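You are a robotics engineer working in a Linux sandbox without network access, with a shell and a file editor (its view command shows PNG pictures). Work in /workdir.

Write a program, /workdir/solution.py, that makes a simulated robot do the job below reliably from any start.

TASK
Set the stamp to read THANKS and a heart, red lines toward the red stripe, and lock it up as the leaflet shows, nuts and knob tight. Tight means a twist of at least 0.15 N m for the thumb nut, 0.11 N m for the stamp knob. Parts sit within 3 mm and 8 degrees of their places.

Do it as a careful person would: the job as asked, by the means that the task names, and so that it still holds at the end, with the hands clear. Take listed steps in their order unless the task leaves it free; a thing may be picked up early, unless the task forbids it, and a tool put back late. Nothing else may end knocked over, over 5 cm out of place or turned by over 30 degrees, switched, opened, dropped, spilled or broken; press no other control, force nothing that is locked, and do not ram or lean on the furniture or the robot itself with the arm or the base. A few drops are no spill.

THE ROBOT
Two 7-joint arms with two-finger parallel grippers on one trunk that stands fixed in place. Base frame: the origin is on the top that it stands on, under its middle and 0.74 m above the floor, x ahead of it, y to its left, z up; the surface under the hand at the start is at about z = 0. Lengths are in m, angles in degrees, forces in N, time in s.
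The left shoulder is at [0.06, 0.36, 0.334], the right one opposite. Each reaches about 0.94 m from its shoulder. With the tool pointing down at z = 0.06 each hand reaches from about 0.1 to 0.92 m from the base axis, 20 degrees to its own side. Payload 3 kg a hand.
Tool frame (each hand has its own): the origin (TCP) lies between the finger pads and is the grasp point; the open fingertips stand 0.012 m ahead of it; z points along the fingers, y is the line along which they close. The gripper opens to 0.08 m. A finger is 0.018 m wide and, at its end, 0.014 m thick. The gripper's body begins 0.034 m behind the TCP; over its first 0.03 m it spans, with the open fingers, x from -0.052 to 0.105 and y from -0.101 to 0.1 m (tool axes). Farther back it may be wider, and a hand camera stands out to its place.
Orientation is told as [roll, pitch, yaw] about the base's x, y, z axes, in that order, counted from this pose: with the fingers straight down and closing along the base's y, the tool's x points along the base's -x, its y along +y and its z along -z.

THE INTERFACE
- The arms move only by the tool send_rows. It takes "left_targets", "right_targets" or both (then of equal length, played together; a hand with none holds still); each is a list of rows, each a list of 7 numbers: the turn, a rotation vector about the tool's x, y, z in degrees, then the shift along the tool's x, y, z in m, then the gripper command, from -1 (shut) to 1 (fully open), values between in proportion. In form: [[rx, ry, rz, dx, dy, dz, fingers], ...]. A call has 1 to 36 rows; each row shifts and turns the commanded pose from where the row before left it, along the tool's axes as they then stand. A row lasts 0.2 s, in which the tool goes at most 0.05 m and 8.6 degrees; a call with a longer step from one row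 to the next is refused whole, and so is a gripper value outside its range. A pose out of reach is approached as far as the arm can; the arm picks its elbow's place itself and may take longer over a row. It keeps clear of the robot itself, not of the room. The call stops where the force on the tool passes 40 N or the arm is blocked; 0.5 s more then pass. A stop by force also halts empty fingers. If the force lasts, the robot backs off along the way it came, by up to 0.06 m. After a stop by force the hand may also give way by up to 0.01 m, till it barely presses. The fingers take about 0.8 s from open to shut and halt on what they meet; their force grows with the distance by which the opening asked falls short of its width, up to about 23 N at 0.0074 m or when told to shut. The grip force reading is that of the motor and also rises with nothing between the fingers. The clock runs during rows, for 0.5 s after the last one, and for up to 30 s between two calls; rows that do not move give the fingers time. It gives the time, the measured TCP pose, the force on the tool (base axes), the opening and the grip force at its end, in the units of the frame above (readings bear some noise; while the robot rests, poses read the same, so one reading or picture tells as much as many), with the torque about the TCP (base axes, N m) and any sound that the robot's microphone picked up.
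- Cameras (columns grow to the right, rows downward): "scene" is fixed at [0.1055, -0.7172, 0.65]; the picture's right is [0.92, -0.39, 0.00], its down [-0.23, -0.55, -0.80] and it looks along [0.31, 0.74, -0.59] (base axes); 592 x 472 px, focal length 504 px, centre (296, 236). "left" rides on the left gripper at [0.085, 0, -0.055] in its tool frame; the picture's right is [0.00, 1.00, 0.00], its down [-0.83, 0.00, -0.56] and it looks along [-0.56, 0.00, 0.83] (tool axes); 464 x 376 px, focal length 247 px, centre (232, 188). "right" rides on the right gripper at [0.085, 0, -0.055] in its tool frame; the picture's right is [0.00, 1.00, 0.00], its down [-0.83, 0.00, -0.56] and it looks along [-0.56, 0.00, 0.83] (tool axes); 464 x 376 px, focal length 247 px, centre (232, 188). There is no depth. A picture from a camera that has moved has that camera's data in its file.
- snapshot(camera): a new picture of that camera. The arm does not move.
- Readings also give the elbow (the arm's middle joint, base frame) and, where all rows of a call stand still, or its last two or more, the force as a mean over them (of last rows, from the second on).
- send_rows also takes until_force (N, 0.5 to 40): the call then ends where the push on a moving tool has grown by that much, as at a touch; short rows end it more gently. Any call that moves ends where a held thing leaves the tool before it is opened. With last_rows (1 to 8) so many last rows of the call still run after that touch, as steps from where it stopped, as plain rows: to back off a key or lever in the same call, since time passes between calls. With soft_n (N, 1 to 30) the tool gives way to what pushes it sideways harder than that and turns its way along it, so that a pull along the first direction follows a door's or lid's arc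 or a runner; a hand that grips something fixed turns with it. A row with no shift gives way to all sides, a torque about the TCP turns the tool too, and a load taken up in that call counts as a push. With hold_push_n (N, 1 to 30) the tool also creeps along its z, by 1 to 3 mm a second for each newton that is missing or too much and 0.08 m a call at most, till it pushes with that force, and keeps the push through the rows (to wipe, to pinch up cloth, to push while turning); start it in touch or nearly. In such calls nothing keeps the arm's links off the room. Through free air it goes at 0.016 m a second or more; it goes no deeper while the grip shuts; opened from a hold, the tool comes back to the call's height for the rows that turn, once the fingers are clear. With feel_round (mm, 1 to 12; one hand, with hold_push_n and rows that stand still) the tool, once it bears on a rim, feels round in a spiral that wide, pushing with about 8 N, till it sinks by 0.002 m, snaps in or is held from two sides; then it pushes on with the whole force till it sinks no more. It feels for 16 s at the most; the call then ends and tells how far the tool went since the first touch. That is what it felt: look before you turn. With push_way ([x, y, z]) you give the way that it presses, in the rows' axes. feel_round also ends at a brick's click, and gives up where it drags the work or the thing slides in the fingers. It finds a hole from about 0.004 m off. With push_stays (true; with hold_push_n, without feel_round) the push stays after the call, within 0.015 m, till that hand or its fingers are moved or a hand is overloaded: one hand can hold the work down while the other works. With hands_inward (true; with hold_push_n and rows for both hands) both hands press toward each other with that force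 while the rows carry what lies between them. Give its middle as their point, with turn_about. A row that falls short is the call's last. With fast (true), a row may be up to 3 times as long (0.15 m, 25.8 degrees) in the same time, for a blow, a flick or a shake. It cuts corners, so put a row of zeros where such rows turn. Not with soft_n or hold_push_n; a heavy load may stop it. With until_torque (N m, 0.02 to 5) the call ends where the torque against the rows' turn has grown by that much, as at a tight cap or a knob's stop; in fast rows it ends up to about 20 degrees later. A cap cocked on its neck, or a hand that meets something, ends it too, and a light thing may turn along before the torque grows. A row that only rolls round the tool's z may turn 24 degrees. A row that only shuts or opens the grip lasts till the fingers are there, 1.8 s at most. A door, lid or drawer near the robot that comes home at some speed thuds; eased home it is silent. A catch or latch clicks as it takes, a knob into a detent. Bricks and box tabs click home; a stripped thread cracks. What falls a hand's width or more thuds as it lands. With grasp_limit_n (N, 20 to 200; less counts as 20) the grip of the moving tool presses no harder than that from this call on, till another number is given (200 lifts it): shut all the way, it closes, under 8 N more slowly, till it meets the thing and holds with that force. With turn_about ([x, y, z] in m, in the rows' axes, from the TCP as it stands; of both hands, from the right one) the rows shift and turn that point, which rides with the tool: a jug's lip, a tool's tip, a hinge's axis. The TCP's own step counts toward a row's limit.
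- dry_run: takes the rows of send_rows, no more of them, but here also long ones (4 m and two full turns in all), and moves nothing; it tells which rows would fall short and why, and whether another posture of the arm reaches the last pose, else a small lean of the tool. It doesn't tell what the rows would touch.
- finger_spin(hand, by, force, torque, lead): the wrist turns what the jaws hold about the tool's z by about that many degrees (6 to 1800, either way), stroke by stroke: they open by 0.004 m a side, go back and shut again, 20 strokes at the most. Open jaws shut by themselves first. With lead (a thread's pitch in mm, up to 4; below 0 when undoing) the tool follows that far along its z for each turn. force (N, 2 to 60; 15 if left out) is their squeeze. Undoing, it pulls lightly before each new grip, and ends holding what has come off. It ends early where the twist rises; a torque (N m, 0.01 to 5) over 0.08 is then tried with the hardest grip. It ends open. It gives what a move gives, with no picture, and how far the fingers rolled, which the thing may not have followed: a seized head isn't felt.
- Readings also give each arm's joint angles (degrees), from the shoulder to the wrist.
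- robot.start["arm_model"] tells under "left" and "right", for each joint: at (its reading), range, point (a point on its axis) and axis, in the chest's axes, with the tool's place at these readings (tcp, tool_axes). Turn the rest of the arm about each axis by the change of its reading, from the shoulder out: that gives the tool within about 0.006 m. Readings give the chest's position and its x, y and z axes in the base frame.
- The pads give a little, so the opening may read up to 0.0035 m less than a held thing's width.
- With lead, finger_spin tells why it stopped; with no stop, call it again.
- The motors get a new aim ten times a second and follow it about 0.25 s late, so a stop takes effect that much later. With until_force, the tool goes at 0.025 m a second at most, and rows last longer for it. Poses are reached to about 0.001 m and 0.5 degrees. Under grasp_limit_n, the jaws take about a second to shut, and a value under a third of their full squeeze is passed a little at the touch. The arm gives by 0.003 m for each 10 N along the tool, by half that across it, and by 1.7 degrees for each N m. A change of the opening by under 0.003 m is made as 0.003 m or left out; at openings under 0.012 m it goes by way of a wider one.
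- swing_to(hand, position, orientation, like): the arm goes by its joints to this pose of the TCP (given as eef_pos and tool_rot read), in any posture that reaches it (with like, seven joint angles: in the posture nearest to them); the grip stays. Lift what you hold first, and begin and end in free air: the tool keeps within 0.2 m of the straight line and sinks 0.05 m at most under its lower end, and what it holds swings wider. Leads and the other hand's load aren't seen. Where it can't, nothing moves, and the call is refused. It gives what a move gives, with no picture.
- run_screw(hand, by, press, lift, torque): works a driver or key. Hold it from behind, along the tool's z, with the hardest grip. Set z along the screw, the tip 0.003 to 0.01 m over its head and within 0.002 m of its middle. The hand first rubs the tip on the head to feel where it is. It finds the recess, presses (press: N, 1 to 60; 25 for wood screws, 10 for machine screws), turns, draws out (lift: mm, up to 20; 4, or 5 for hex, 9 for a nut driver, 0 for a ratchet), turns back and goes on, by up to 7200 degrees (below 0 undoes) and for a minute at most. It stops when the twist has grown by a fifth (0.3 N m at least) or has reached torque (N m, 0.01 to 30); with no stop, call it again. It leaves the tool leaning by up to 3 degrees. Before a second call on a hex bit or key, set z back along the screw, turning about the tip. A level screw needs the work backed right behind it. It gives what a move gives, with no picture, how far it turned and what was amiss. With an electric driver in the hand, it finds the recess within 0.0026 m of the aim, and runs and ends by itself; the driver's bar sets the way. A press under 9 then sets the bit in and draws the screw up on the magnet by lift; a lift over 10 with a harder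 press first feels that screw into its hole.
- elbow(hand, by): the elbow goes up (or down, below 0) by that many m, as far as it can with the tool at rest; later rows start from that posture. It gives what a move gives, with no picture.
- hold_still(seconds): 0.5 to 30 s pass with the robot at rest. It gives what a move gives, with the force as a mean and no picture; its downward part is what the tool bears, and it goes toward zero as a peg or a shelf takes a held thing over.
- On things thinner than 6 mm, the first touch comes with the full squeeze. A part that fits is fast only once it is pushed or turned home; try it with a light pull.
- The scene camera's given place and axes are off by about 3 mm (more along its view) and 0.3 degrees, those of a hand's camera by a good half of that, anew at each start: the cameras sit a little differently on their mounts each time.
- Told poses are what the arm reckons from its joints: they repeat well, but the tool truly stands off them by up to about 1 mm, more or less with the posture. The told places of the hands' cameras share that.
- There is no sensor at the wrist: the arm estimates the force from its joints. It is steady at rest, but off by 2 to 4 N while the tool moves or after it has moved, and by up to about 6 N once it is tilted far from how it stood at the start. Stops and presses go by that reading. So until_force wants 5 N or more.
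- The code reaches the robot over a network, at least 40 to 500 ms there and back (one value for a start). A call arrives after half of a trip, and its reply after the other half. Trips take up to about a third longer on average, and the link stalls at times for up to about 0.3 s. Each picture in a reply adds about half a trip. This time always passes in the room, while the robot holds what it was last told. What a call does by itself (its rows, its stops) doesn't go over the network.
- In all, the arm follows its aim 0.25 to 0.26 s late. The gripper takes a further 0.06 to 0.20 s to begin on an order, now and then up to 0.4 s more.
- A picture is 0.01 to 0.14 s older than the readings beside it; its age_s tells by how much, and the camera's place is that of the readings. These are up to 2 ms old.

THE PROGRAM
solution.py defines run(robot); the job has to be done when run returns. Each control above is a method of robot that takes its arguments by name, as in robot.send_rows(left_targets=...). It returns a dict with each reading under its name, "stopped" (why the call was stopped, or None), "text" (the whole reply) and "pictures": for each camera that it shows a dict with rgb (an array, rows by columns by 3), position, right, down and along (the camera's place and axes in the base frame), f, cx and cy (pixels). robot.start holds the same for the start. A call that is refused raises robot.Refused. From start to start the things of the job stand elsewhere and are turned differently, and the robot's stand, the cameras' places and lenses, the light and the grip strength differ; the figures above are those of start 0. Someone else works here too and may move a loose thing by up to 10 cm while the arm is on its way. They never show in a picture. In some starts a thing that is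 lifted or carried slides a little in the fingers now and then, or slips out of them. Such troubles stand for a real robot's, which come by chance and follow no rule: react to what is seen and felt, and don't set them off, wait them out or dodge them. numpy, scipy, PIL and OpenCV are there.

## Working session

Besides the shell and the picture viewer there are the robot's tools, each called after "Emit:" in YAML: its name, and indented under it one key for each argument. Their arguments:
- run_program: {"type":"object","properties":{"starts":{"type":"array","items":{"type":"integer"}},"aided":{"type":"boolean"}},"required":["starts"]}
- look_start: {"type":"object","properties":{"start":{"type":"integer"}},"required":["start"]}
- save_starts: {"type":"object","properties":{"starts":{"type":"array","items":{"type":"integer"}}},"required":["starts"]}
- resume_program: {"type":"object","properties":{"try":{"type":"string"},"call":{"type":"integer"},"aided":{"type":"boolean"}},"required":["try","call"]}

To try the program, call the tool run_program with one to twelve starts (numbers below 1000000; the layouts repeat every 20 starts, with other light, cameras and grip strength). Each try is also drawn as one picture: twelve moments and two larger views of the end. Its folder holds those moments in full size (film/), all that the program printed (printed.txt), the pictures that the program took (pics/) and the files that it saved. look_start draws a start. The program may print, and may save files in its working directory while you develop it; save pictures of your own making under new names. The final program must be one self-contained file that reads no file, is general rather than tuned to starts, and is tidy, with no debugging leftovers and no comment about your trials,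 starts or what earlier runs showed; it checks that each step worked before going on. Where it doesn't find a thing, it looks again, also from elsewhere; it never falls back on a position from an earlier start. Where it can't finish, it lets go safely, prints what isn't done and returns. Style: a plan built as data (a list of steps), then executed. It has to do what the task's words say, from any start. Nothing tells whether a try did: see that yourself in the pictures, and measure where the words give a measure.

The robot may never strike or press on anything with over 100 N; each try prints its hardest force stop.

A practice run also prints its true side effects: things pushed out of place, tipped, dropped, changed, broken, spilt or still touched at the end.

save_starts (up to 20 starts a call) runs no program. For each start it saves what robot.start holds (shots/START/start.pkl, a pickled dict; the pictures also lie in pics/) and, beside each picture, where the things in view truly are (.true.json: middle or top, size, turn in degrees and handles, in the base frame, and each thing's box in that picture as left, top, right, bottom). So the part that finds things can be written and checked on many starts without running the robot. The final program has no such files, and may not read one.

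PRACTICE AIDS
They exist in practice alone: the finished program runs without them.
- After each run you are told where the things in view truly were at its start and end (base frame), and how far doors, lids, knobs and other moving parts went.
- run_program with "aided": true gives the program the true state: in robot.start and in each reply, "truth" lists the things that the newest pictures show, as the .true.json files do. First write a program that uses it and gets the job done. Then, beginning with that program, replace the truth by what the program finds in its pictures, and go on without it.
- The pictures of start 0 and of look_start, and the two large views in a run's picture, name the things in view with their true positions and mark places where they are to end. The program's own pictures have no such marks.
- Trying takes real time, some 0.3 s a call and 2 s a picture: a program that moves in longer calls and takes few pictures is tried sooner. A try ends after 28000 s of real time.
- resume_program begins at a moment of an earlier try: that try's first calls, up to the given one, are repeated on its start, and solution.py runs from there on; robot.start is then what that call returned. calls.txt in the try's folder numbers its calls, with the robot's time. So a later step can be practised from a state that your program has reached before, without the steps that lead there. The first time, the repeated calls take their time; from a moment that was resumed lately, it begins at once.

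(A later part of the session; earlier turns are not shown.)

Emit:
run_program:
  starts: [0,1,2,3]
  aided: true

```text
start 0: the program ran to its end; ended at 51 s after 38 calls; force stops 0; side effects: none; picture: runs/004_start0/film.png
truly, at the start (base frame, m): letter k block middle [0.409, 0.352, 0.021], turned -124.0 degrees; heart block middle [0.293, 0.149, 0.021], turned 91.0 degrees; letter a block middle [0.244, 0.28, 0.021], turned -72.0 degrees; letter s block middle [0.287, 0.031, 0.021], turned 21.0 degrees; letter t block middle [0.491, 0.211, 0.021], turned 7.0 degrees; letter n block middle [0.322, 0.367, 0.021], turned -148.0 degrees; letter h block middle [0.393, 0.267, 0.021], turned 133.0 degrees; locking plate middle [0.422, -0.222, 0.021], turned -117.0 degrees; thumb nut middle [0.353, -0.09, 0.013], turned 102.0 degrees; thumb nut middle [0.501, -0.27, 0.013], turned 41.0 degrees; stamp knob middle [0.327, -0.352, 0.021], turned -38.0 degrees; stamp leaflet middle [0.643, 0.01, 0.133], turned -90.0 degrees; letter r block middle [0.318, 0.315, 0.021], turned 0.0 degrees; letter e block middle [0.458, 0.191, 0.021], turned -90.0 degrees; stamp frame middle [0.403, 0.01, 0.029], turned -90.0 degrees; stamp parts board middle [0.373, 0.01, 0.008], turned -90.0 degrees
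truly, at the end (base frame, m): letter k block middle [0.409, 0.352, 0.021], turned -124.0 degrees; heart block middle [0.293, 0.149, 0.021], turned 91.0 degrees; letter a block middle [0.244, 0.28, 0.021], turned -72.0 degrees; letter s block middle [0.287, 0.031, 0.021], turned 21.0 degrees; letter t block middle [0.491, 0.211, 0.021], turned 7.0 degrees; letter n block middle [0.322, 0.367, 0.021], turned -148.0 degrees; letter h block middle [0.393, 0.267, 0.021], turned 133.0 degrees; locking plate middle [0.422, -0.222, 0.021], turned -117.0 degrees; thumb nut middle [0.353, -0.09, 0.013], turned 102.0 degrees; thumb nut middle [0.501, -0.27, 0.013], turned 41.0 degrees; stamp knob middle [0.327, -0.352, 0.021], turned -38.0 degrees; stamp frame middle [0.403, 0.01, 0.029], turned -90.0 degrees; stamp parts board middle [0.373, 0.01, 0.008], turned -90.0 degrees; stamp leaflet middle [0.643, 0.01, 0.133], turned -90.0 degrees; letter r block middle [0.318, 0.315, 0.021], turned 0.0 degrees; letter e block middle [0.458, 0.191, 0.021], turned -90.0 degrees
75.5, 14.1, -26.6, 143.4, 15.1, 24.7, -54.1] None
mv[-1.  0.  0.] t 21.7 err mm [-0.3  0.3 -0.2] deg [-0.  -0.1  0. ] F [0.0, -1.1, 0.5] [75.6, 14.1, -26.6, 143.4, 15.0, 24.7, -54.0] None
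mv[0. 1. 0.] t 22.6 err mm [ 0.3  0.1 -0.3] deg [0. 0. 0.] F [-0.8, -1.6, 0.2] [75.6, 14.2, -26.5, 143.2, 15.1, 24.7, -54.0] None
mv[ 0. -1.  0.] t 23.4 err mm [-0.2  0.2 -0.1] deg [0. 0. 0.] F [-1.2, -0.7, -0.5] [75.6, 14.1, -26.6, 143.5, 15.0, 24.6, -54.0] None
mv[  0.   0. -10.] t 24.5 err mm [-0.3  0.4 -0. ] deg [0. 0. 0.] F [-0.5, 0.0, 1.9] [74.6, 15.7, -25.3, 143.2, 16.8, 23.4, -55.2] None
mv[  0.   0. -10.] t 25.6 err mm [-0.3  0.4  0.3] deg [0. 0. 0.] F [-0.7, -0.3, 0.5] [73.6, 17.4, -23.9, 142.9, 18.4, 22.3, -56.5] None
mv[  0.   0. -10.] t 27.6 err mm [0.2 0.1 0.1] deg [0. 0. 0.] F [-0.8, -1.3, 0.8] [72.4, 19.1, -22.3, 142.4, 20.1, 21.0, -57.7] None
mv[ 0.  0. 30.] t 29.1 err mm [ 0.1  0.1 -0.1] deg [0. 0. 0.] F [0.2, -1.0, -2.1] [74.7, 14.0, -25.8, 143.4, 14.5, 24.6, -53.6] None
mv[  0. 200.   0.] t 30.8 err mm [ 0.3  0.7 -0.5] deg [-0.3  0.   0. ] F [-0.8, -0.2, -0.5] [79.6, 34.5, -21.1, 108.9, 18.2, 40.2, -42.2] None
mv[0. 0. 0.] t 32.0 err mm [ 0.3  0.2 -0.3] deg [-0.  -0.1  0. ] F [-1.2, -0.1, -1.0] [79.5, 34.3, -21.0, 109.2, 18.3, 39.8, -42.4] None
mv[   0. -200.    0.] t 34.3 err mm [-0.2  0.  -0.3] deg [0. 0. 0.] F [1.2, 0.5, -0.5] [76.0, 14.1, -27.0, 143.4, 15.3, 24.7, -54.2] None
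swing t 37.3 err mm [-0.5  0.5 -0.2] deg [ 0.   0.1 -0.2] F [0.7, -1.3, -0.3] [112.1, 28.0, -46.9, 131.4, 37.4, 34.5, 36.8] None
mv[0. 0. 0.] t 38.1 err mm [-0.3  0.4 -0.1] deg [ 0.   0.1 -0.1] F [0.7, -1.6, 0.0] [112.0, 28.0, -46.9, 131.4, 37.4, 34.5, 36.6] None
swing t 39.2 err mm [ 0.4 -0.1 -0.4] deg [-0.21  0.06  0.  ] F [-0.2, -1.8, -0.7] [106.3, 31.8, -40.9, 122.4, 34.2, 37.8, 31.7] None
mv[0. 0. 0.] t 40.1 err mm [ 0.3 -0.2 -0.2] deg [-0.02  0.1  -0.1 ] F [-0.5, -1.4, -0.8] [106.3, 31.7, -40.8, 122.5, 34.3, 37.6, 31.7] None
swing t 44.3 err mm [ 0.1 -0.1 -0.2] deg [-0.02 -0.1   0.1 ] F [0.2, 0.2, 0.1] [102.0, -16.1, -85.2, 165.3, -46.3, 22.6, -109.2] None
mv[0. 0. 0.] t 45.1 err mm [ 0.2  0.  -0.2] deg [-0.02 -0.1   0.  ] F [0.2, 0.4, 0.2] [102.0, -16.1, -85.2, 165.3, -46.3, 22.6, -109.1] None
swing t 49.6 err mm [0.5 0.1 0.2] deg [-0.1   0.17 -0.3 ] F [-1.8, -1.2, 0.8] [98.4, 24.9, -68.2, 148.6, 48.7, 31.3, 48.3] None
mv[0. 0. 0.] t 50.5 err mm [0.4 0.1 0.2] deg [-0.1   0.17 -0.2 ] F [-2.0, -1.3, 0.9] [98.4, 24.8, -68.2, 148.6, 48.7, 31.3, 48.2] None
41.52332663536072

start 1: the program ran to its end; ended at 49 s after 38 calls; force stops 0; side effects: none; picture: runs/004_start1/film.png
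truly, at the start (base frame, m): letter k block middle [0.288, 0.146, 0.021], turned -100.0 degrees; heart block middle [0.26, 0.02, 0.021], turned 122.0 degrees; letter a block middle [0.328, 0.404, 0.015], turned -180.0 degrees; letter s block middle [0.192, -0.013, 0.021], turned -11.0 degrees; letter t block middle [0.313, 0.235, 0.021], turned 60.0 degrees; letter n block middle [0.297, 0.024, 0.021], turned 18.0 degrees; letter h block middle [0.183, 0.05, 0.021], turned -63.0 degrees; locking plate middle [0.372, -0.225, 0.02], turned -89.0 degrees; thumb nut middle [0.447, -0.248, 0.013], turned -129.0 degrees; thumb nut middle [0.299, -0.189, 0.013], turned -179.0 degrees; stamp knob middle [0.312, -0.313, 0.021], turned 132.0 degrees; stamp leaflet middle [0.593, 0.01, 0.133], turned -90.0 degrees; letter e block middle [0.408, 0.191, 0.021], turned -90.0 degrees; letter r block middle [0.268, 0.315, 0.021], turned 0.0 degrees
truly, at the end (base frame, m): letter k block middle [0.288, 0.146, 0.021], turned -100.0 degrees; heart block middle [0.26, 0.02, 0.021], turned 122.0 degrees; letter a block middle [0.328, 0.404, 0.015], turned -180.0 degrees; letter s block middle [0.192, -0.013, 0.021], turned -11.0 degrees; letter t block middle [0.313, 0.235, 0.021], turned 60.0 degrees; letter n block middle [0.297, 0.024, 0.021], turned 18.0 degrees; letter h block middle [0.183, 0.05, 0.021], turned -63.0 degrees; locking plate middle [0.372, -0.225, 0.02], turned -89.0 degrees; thumb nut middle [0.447, -0.248, 0.013], turned -129.0 degrees; stamp knob middle [0.312, -0.313, 0.021], turned 132.0 degrees; stamp frame middle [0.353, 0.01, 0.029], turned -90.0 degrees; stamp leaflet middle [0.593, 0.01, 0.133], turned -90.0 degrees; stamp parts board middle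 [0.323, 0.01, 0.008], turned -90.0 degrees; letter e block middle [0.408, 0.191, 0.021], turned -90.0 degrees; letter r block middle [0.268, 0.315, 0.021], turned 0.0 degrees
, -54.5] None
mv[-1.  0.  0.] t 21.1 err mm [ 0.4  0.3 -0.3] deg [ 0.1 -0.1  0.1] F [0.3, 1.5, 0.7] [76.2, 14.2, -27.1, 143.4, 15.5, 24.5, -54.5] None
mv[0. 1. 0.] t 22.0 err mm [-0.1  0.5 -0.3] deg [ 0.1 -0.1  0.1] F [0.0, 1.0, -1.3] [76.2, 14.3, -27.1, 143.3, 15.5, 24.5, -54.4] None
mv[ 0. -1.  0.] t 22.8 err mm [ 0.2 -0.1 -0.5] deg [ 0.1 -0.1  0.1] F [-1.7, 1.6, -1.6] [76.1, 14.2, -27.1, 143.4, 15.5, 24.5, -54.5] None
mv[  0.   0. -10.] t 23.9 err mm [-0.3 -0.4  0.1] deg [ 0.1 -0.1  0.1] F [-1.0, -0.4, -0.5] [75.2, 15.7, -25.8, 143.3, 17.2, 23.2, -55.7] None
mv[  0.   0. -10.] t 24.9 err mm [-0.4  0.2  0.4] deg [ 0.1 -0.1  0.1] F [-0.3, -0.8, -1.0] [74.2, 17.3, -24.3, 143.0, 18.9, 22.1, -56.9] None
mv[  0.   0. -10.] t 27.1 err mm [0.2 0.5 0.2] deg [ 0.1 -0.1  0.1] F [-0.1, 1.6, 0.1] [72.9, 19.1, -22.8, 142.5, 20.7, 20.9, -58.2] None
mv[ 0.  0. 30.] t 28.5 err mm [-0.1  0.1 -0.3] deg [ 0.1 -0.1  0.1] F [-0.3, 0.2, -0.8] [75.3, 14.1, -26.3, 143.5, 14.9, 24.4, -54.1] None
mv[  0. 200.   0.] t 30.1 err mm [-0.8  0.1 -0.3] deg [-0.4  0.   0. ] F [-1.3, 0.4, -0.2] [79.1, 34.2, -20.6, 109.1, 17.6, 40.1, -41.9] None
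mv[0. 0. 0.] t 31.4 err mm [-0.5 -0.4  0.1] deg [-0.1  0.   0. ] F [-1.0, -0.1, -0.9] [79.0, 34.0, -20.5, 109.4, 17.8, 39.7, -42.1] None
mv[   0. -200.    0.] t 33.6 err mm [-0.3 -0.1  0.2] deg [-0.1  0.   0. ] F [-1.0, 1.4, -0.3] [75.4, 14.0, -26.4, 143.5, 14.8, 24.7, -53.8] None
swing t 36.6 err mm [-0.1  0.1 -0.3] deg [-0.  -0.2 -0.1] F [-1.1, 0.8, -0.4] [112.4, 28.1, -47.1, 131.6, 37.4, 34.2, 36.6] None
mv[0. 0. 0.] t 37.4 err mm [ 0.   0.1 -0.2] deg [ 0.  -0.2  0. ] F [-1.0, 0.9, -0.2] [112.4, 28.0, -47.1, 131.6, 37.4, 34.2, 36.5] None
swing t 38.5 err mm [-0.2  0.1 -0.3] deg [-0.16 -0.23 -0.1 ] F [0.1, 0.6, -2.4] [106.8, 31.9, -41.2, 122.5, 34.3, 37.6, 31.9] None
mv[0. 0. 0.] t 39.4 err mm [ 0.  -0.1 -0.2] deg [ 0.12 -0.08  0.  ] F [-0.4, 0.6, 0.1] [106.6, 31.7, -40.9, 122.7, 34.6, 37.3, 31.4] None
swing t 43.2 err mm [0.2 0.2 0.1] deg [-0.05 -0.3  -0.1 ] F [0.0, 0.8, 1.2] [104.7, -35.9, -92.4, 162.2, -69.7, 38.9, -93.9] None
mv[0. 0. 0.] t 44.0 err mm [0.3 0.2 0.2] deg [-0.15 -0.28 -0.2 ] F [0.0, 1.0, 1.3] [104.7, -35.9, -92.4, 162.2, -69.6, 38.9, -93.9] None
swing t 48.2 err mm [ 0.2 -0.2 -0.3] deg [-0.04 -0.14  0.  ] F [-1.2, 1.4, -0.4] [98.3, 24.5, -67.9, 148.8, 48.8, 30.7, 47.9] None
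mv[0. 0. 0.] t 49.0 err mm [ 0.1 -0.1 -0.3] deg [-0.04 -0.14  0.1 ] F [-1.3, 1.4, -0.5] [98.3, 24.5, -67.9, 148.8, 48.7, 30.7, 47.8] None
40.58474516868591

start 2: the program ran to its end; ended at 53 s after 38 calls; force stops 0; side effects: none; picture: runs/004_start2/film.png
truly, at the start (base frame, m): letter k block middle [0.33, 0.317, 0.021], turned -47.0 degrees; heart block middle [0.3, 0.072, 0.021], turned 146.0 degrees; letter a block middle [0.247, -0.001, 0.021], turned -106.0 degrees; letter s block middle [0.28, -0.094, 0.021], turned -133.0 degrees; letter t block middle [0.441, -0.01, 0.021], turned 131.0 degrees; letter n block middle [0.385, 0.276, 0.021], turned 7.0 degrees; letter h block middle [0.199, 0.199, 0.021], turned 69.0 degrees; locking plate middle [0.295, -0.282, 0.014], turned 14.0 degrees; thumb nut middle [0.291, -0.17, 0.013], turned 108.0 degrees; thumb nut middle [0.481, -0.339, 0.013], turned -65.0 degrees; stamp knob middle [0.26, -0.439, 0.015], turned -133.0 degrees; letter e block middle [0.408, 0.141, 0.021], turned -90.0 degrees; stamp leaflet middle [0.602, -0.04, 0.133], turned -90.0 degrees; letter r block middle [0.268, 0.265, 0.021], turned 0.0 degrees; stamp frame middle [0.353, -0.04, 0.029], turned -90.0 degrees; stamp parts board middle [0.323, -0.04, 0.008], turned -90.0 degrees
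truly, at the end (base frame, m): letter k block middle [0.33, 0.317, 0.021], turned -47.0 degrees; heart block middle [0.3, 0.072, 0.021], turned 146.0 degrees; letter a block middle [0.247, -0.001, 0.021], turned -106.0 degrees; letter s block middle [0.28, -0.094, 0.021], turned -133.0 degrees; letter t block middle [0.441, -0.01, 0.021], turned 131.0 degrees; letter n block middle [0.385, 0.276, 0.021], turned 7.0 degrees; letter h block middle [0.199, 0.199, 0.021], turned 69.0 degrees; locking plate middle [0.295, -0.282, 0.014], turned 14.0 degrees; thumb nut middle [0.291, -0.17, 0.013], turned 108.0 degrees; thumb nut middle [0.481, -0.339, 0.013], turned -65.0 degrees; stamp frame middle [0.353, -0.04, 0.029], turned -90.0 degrees; stamp leaflet middle [0.602, -0.04, 0.133], turned -90.0 degrees; stamp parts board middle [0.323, -0.04, 0.008], turned -90.0 degrees; letter e block middle [0.408, 0.141, 0.021], turned -90.0 degrees; letter r block middle [0.268, 0.265, 0.021], turned 0.0 degrees
 [0.1, -1.0, -0.4] [47.7, 12.5, -0.9, 143.6, 0.5, 23.9, -43.9] None
mv[-1.  0.  0.] t 22.4 err mm [0.  0.4 0.1] deg [0.  0.  0.2] F [1.3, -0.2, 0.1] [47.7, 12.4, -0.9, 143.8, 0.4, 23.8, -43.8] None
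mv[0. 1. 0.] t 23.3 err mm [ 0.1  0.2 -0.1] deg [0.  0.  0.2] F [1.0, -0.2, 0.2] [47.8, 12.5, -0.9, 143.6, 0.4, 23.9, -43.7] None
mv[ 0. -1.  0.] t 24.2 err mm [ 0.1  0.4 -0.1] deg [0.  0.  0.2] F [1.8, -0.2, 0.5] [47.7, 12.4, -0.9, 143.8, 0.5, 23.8, -43.8] None
mv[  0.   0. -10.] t 25.3 err mm [0.1 0.4 0.1] deg [0.  0.  0.2] F [0.2, -1.1, -0.5] [47.6, 14.0, -0.8, 143.5, 0.5, 22.5, -43.8] None
mv[  0.   0. -10.] t 26.5 err mm [0.2 0.7 0.4] deg [0.  0.  0.2] F [-0.3, 0.2, 0.5] [47.5, 15.6, -0.6, 143.3, 0.5, 21.0, -43.8] None
mv[  0.   0. -10.] t 28.6 err mm [-0.1  0.6  0.1] deg [0.  0.  0.2] F [1.0, -1.6, 0.0] [47.4, 17.3, -0.5, 143.1, 0.5, 19.6, -43.7] None
mv[ 0.  0. 30.] t 30.1 err mm [-0.2  0.1  0.1] deg [0.  0.  0.2] F [0.3, -0.6, -1.9] [47.2, 12.4, -0.4, 143.8, 0.2, 23.9, -43.6] None
mv[  0. 200.   0.] t 32.6 err mm [ 0.1  0.  -0.2] deg [0.  0.  0.2] F [0.5, -0.5, -0.7] [58.2, 32.1, 1.2, 109.8, -1.1, 38.1, -30.2] None
mv[0. 0. 0.] t 33.9 err mm [ 0.  -0.1 -0.3] deg [0.  0.  0.2] F [0.6, -0.5, -0.8] [58.2, 32.1, 1.2, 109.8, -1.1, 38.1, -30.2] None
mv[   0. -200.    0.] t 37.0 err mm [0.2 0.3 0.4] deg [0.  0.  0.2] F [-1.0, 0.6, -0.6] [46.2, 12.4, 0.5, 143.7, -0.3, 23.9, -43.3] None
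swing t 39.8 err mm [ 0.6  0.3 -0.1] deg [-0.  -0.3 -0.2] F [0.7, -0.4, -1.0] [112.7, 28.3, -47.5, 131.5, 37.7, 34.4, 36.5] None
mv[0. 0. 0.] t 40.7 err mm [ 0.7  0.1 -0.1] deg [ 0.  -0.2  0. ] F [0.7, -0.4, -0.8] [112.7, 28.3, -47.5, 131.5, 37.7, 34.3, 36.4] None
swing t 41.9 err mm [ 0.3  0.1 -0.3] deg [-0.14 -0.33  0.1 ] F [-0.6, -0.7, 0.0] [106.4, 31.8, -40.8, 122.5, 34.0, 37.4, 31.8] None
mv[0. 0. 0.] t 42.8 err mm [ 0.1  0.  -0.2] deg [ 0.05 -0.3   0.  ] F [-0.6, -0.9, 0.0] [106.4, 31.7, -40.8, 122.7, 34.2, 37.2, 31.8] None
swing t 46.6 err mm [ 0.  -0.2 -0.2] deg [-0.02 -0.1   0.1 ] F [0.9, -0.7, 1.1] [104.4, -42.1, -93.1, 161.7, -73.6, 44.3, -92.2] None
mv[0. 0. 0.] t 47.5 err mm [ 0.2 -0.1 -0.1] deg [-0.02 -0.1   0.  ] F [0.9, -0.8, 1.0] [104.5, -42.1, -93.1, 161.7, -73.6, 44.3, -92.2] None
swing t 51.7 err mm [-0.1  0.5 -0.1] deg [-0.1   0.17 -0.  ] F [0.6, -0.5, 0.3] [98.9, 25.4, -68.5, 148.5, 49.6, 31.6, 47.4] None
mv[0. 0. 0.] t 52.6 err mm [-0.2  0.5  0. ] deg [-0.1   0.17  0.1 ] F [0.5, -0.5, 0.3] [98.9, 25.4, -68.5, 148.5, 49.5, 31.6, 47.3] None
43.874109745025635

start 3: the program ran to its end; ended at 50 s after 38 calls; force stops 0; side effects: none; picture: runs/004_start3/film.png
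truly, at the start (base frame, m): letter k block middle [0.172, 0.142, 0.021], turned 4.0 degrees; heart block middle [0.302, 0.243, 0.021], turned -107.0 degrees; letter a block middle [0.201, 0.073, 0.021], turned 176.0 degrees; letter s block middle [0.256, 0.056, 0.021], turned 119.0 degrees; letter t block middle [0.407, -0.045, 0.021], turned 71.0 degrees; letter n block middle [0.323, 0.186, 0.021], turned 131.0 degrees; letter h block middle [0.248, 0.114, 0.021], turned -38.0 degrees; locking plate middle [0.377, -0.294, 0.02], turned -112.0 degrees; thumb nut middle [0.332, -0.434, 0.007], turned -148.0 degrees; thumb nut middle [0.292, -0.171, 0.013], turned 39.0 degrees; stamp knob middle [0.281, -0.343, 0.021], turned -151.0 degrees; stamp leaflet middle [0.593, -0.04, 0.133], turned -90.0 degrees; letter e block middle [0.408, 0.141, 0.021], turned -90.0 degrees; stamp frame middle [0.353, -0.04, 0.029], turned -90.0 degrees; stamp parts board middle [0.323, -0.04, 0.008], turned -90.0 degrees; letter r block middle [0.268, 0.265, 0.021], turned 0.0 degrees
truly, at the end (base frame, m): letter k block middle [0.172, 0.142, 0.021], turned 4.0 degrees; heart block middle [0.302, 0.243, 0.021], turned -107.0 degrees; letter a block middle [0.201, 0.073, 0.021], turned 176.0 degrees; letter s block middle [0.256, 0.056, 0.021], turned 119.0 degrees; letter t block middle [0.407, -0.045, 0.021], turned 71.0 degrees; letter n block middle [0.323, 0.186, 0.021], turned 131.0 degrees; letter h block middle [0.248, 0.114, 0.021], turned -38.0 degrees; locking plate middle [0.377, -0.294, 0.02], turned -112.0 degrees; thumb nut middle [0.332, -0.434, 0.007], turned -148.0 degrees; thumb nut middle [0.292, -0.171, 0.013], turned 39.0 degrees; stamp frame middle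 [0.353, -0.04, 0.029], turned -90.0 degrees; stamp leaflet middle [0.593, -0.04, 0.133], turned -90.0 degrees; stamp parts board middle [0.323, -0.04, 0.008], turned -90.0 degrees; letter e block middle [0.408, 0.141, 0.021], turned -90.0 degrees; letter r block middle [0.268, 0.265, 0.021], turned 0.0 degrees
, 12.4, -0.9, 143.6, 0.9, 23.9, -43.9] None
mv[-1.  0.  0.] t 20.8 err mm [0.  0.6 0.3] deg [ 0.1 -0.  -0.1] F [0.5, 0.5, 1.2] [47.8, 12.4, -0.9, 143.8, 0.8, 23.8, -43.8] None
mv[0. 1. 0.] t 21.7 err mm [ 0.1 -0.5  0.3] deg [ 0.1  0.1 -0.1] F [0.4, 0.5, 1.1] [47.8, 12.4, -0.9, 143.7, 0.8, 23.8, -43.8] None
mv[ 0. -1.  0.] t 22.5 err mm [0.1 0.5 0.3] deg [ 0.1  0.1 -0.1] F [0.6, 0.4, 1.2] [47.8, 12.4, -0.9, 143.7, 0.8, 23.8, -43.8] None
mv[  0.   0. -10.] t 23.5 err mm [-0.4  0.   0.2] deg [ 0.1  0.1 -0.1] F [0.0, -0.7, 2.0] [47.6, 13.9, -0.8, 143.7, 0.9, 22.3, -43.9] None
mv[  0.   0. -10.] t 24.6 err mm [-0.1  0.1  0.2] deg [ 0.1  0.1 -0.1] F [0.4, 0.0, 1.6] [47.5, 15.6, -0.7, 143.5, 0.9, 20.9, -43.9] None
mv[  0.   0. -10.] t 26.6 err mm [-0.4  0.1  0.2] deg [ 0.1  0.1 -0.1] F [0.1, 1.4, 0.7] [47.4, 17.2, -0.5, 143.3, 0.9, 19.5, -43.9] None
mv[ 0.  0. 30.] t 28.0 err mm [0.1 0.1 0.1] deg [ 0.1  0.1 -0.1] F [0.0, -0.4, -0.3] [47.2, 12.4, -0.4, 143.8, 0.6, 23.7, -43.6] None
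mv[  0. 200.   0.] t 29.7 err mm [-0.3  0.1 -0.1] deg [-0.1  0.1 -0.1] F [-0.3, -1.3, -0.3] [58.0, 32.1, 1.4, 109.7, -1.1, 38.4, -29.8] None
mv[0. 0. 0.] t 30.9 err mm [-0.4  0.1  0.2] deg [ 0.1 -0.  -0.1] F [-0.3, -1.8, -0.4] [58.0, 32.0, 1.5, 109.9, -1.1, 38.0, -29.9] None
mv[   0. -200.    0.] t 33.1 err mm [-0.4 -0.2  0.4] deg [ 0.1  0.1 -0.1] F [0.7, 0.2, 1.2] [48.6, 12.3, -1.7, 143.9, 1.2, 23.8, -44.1] None
swing t 35.9 err mm [-0.1  0.1 -0.6] deg [-0.2 -0.2 -0.1] F [0.0, -0.3, 1.2] [112.7, 28.3, -47.5, 131.5, 37.6, 34.5, 36.6] None
mv[0. 0. 0.] t 36.8 err mm [ 0.  -0.1 -0.5] deg [-0.2 -0.2 -0. ] F [-0.1, -0.4, 1.2] [112.7, 28.3, -47.4, 131.5, 37.5, 34.5, 36.5] None
swing t 37.8 err mm [-0.1 -0.4 -0.5] deg [ 0.08  0.12 -0.1 ] F [-0.1, -0.7, 0.9] [106.0, 31.5, -40.4, 122.6, 34.2, 37.4, 31.8] None
mv[0. 0. 0.] t 38.6 err mm [ 0.3 -0.2 -0.6] deg [-0.02  0.1  -0.1 ] F [-0.1, 0.0, 0.9] [106.0, 31.6, -40.4, 122.5, 34.1, 37.5, 31.8] None
swing t 43.1 err mm [ 0.6  0.2 -0.1] deg [ 0.08 -0.12  0.1 ] F [0.0, -0.8, 1.2] [91.2, -8.6, -70.0, 167.2, -27.8, 17.5, -122.0] None
mv[0. 0. 0.] t 43.9 err mm [ 0.7  0.  -0.2] deg [-0.02 -0.1   0.1 ] F [0.0, -0.9, 1.1] [91.2, -8.5, -70.1, 167.2, -27.8, 17.5, -122.0] None
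swing t 48.7 err mm [-0.4  0.4 -0.5] deg [-0.05  0.09 -0.  ] F [-1.2, 1.0, -0.5] [98.3, 24.6, -67.9, 148.7, 48.5, 30.9, 48.1] None
mv[0. 0. 0.] t 49.6 err mm [-0.3  0.4 -0.4] deg [-0.05  0.09  0.1 ] F [-1.3, 1.1, -0.5] [98.3, 24.5, -67.9, 148.7, 48.5, 30.9, 48.0] None
40.54287838935852
```

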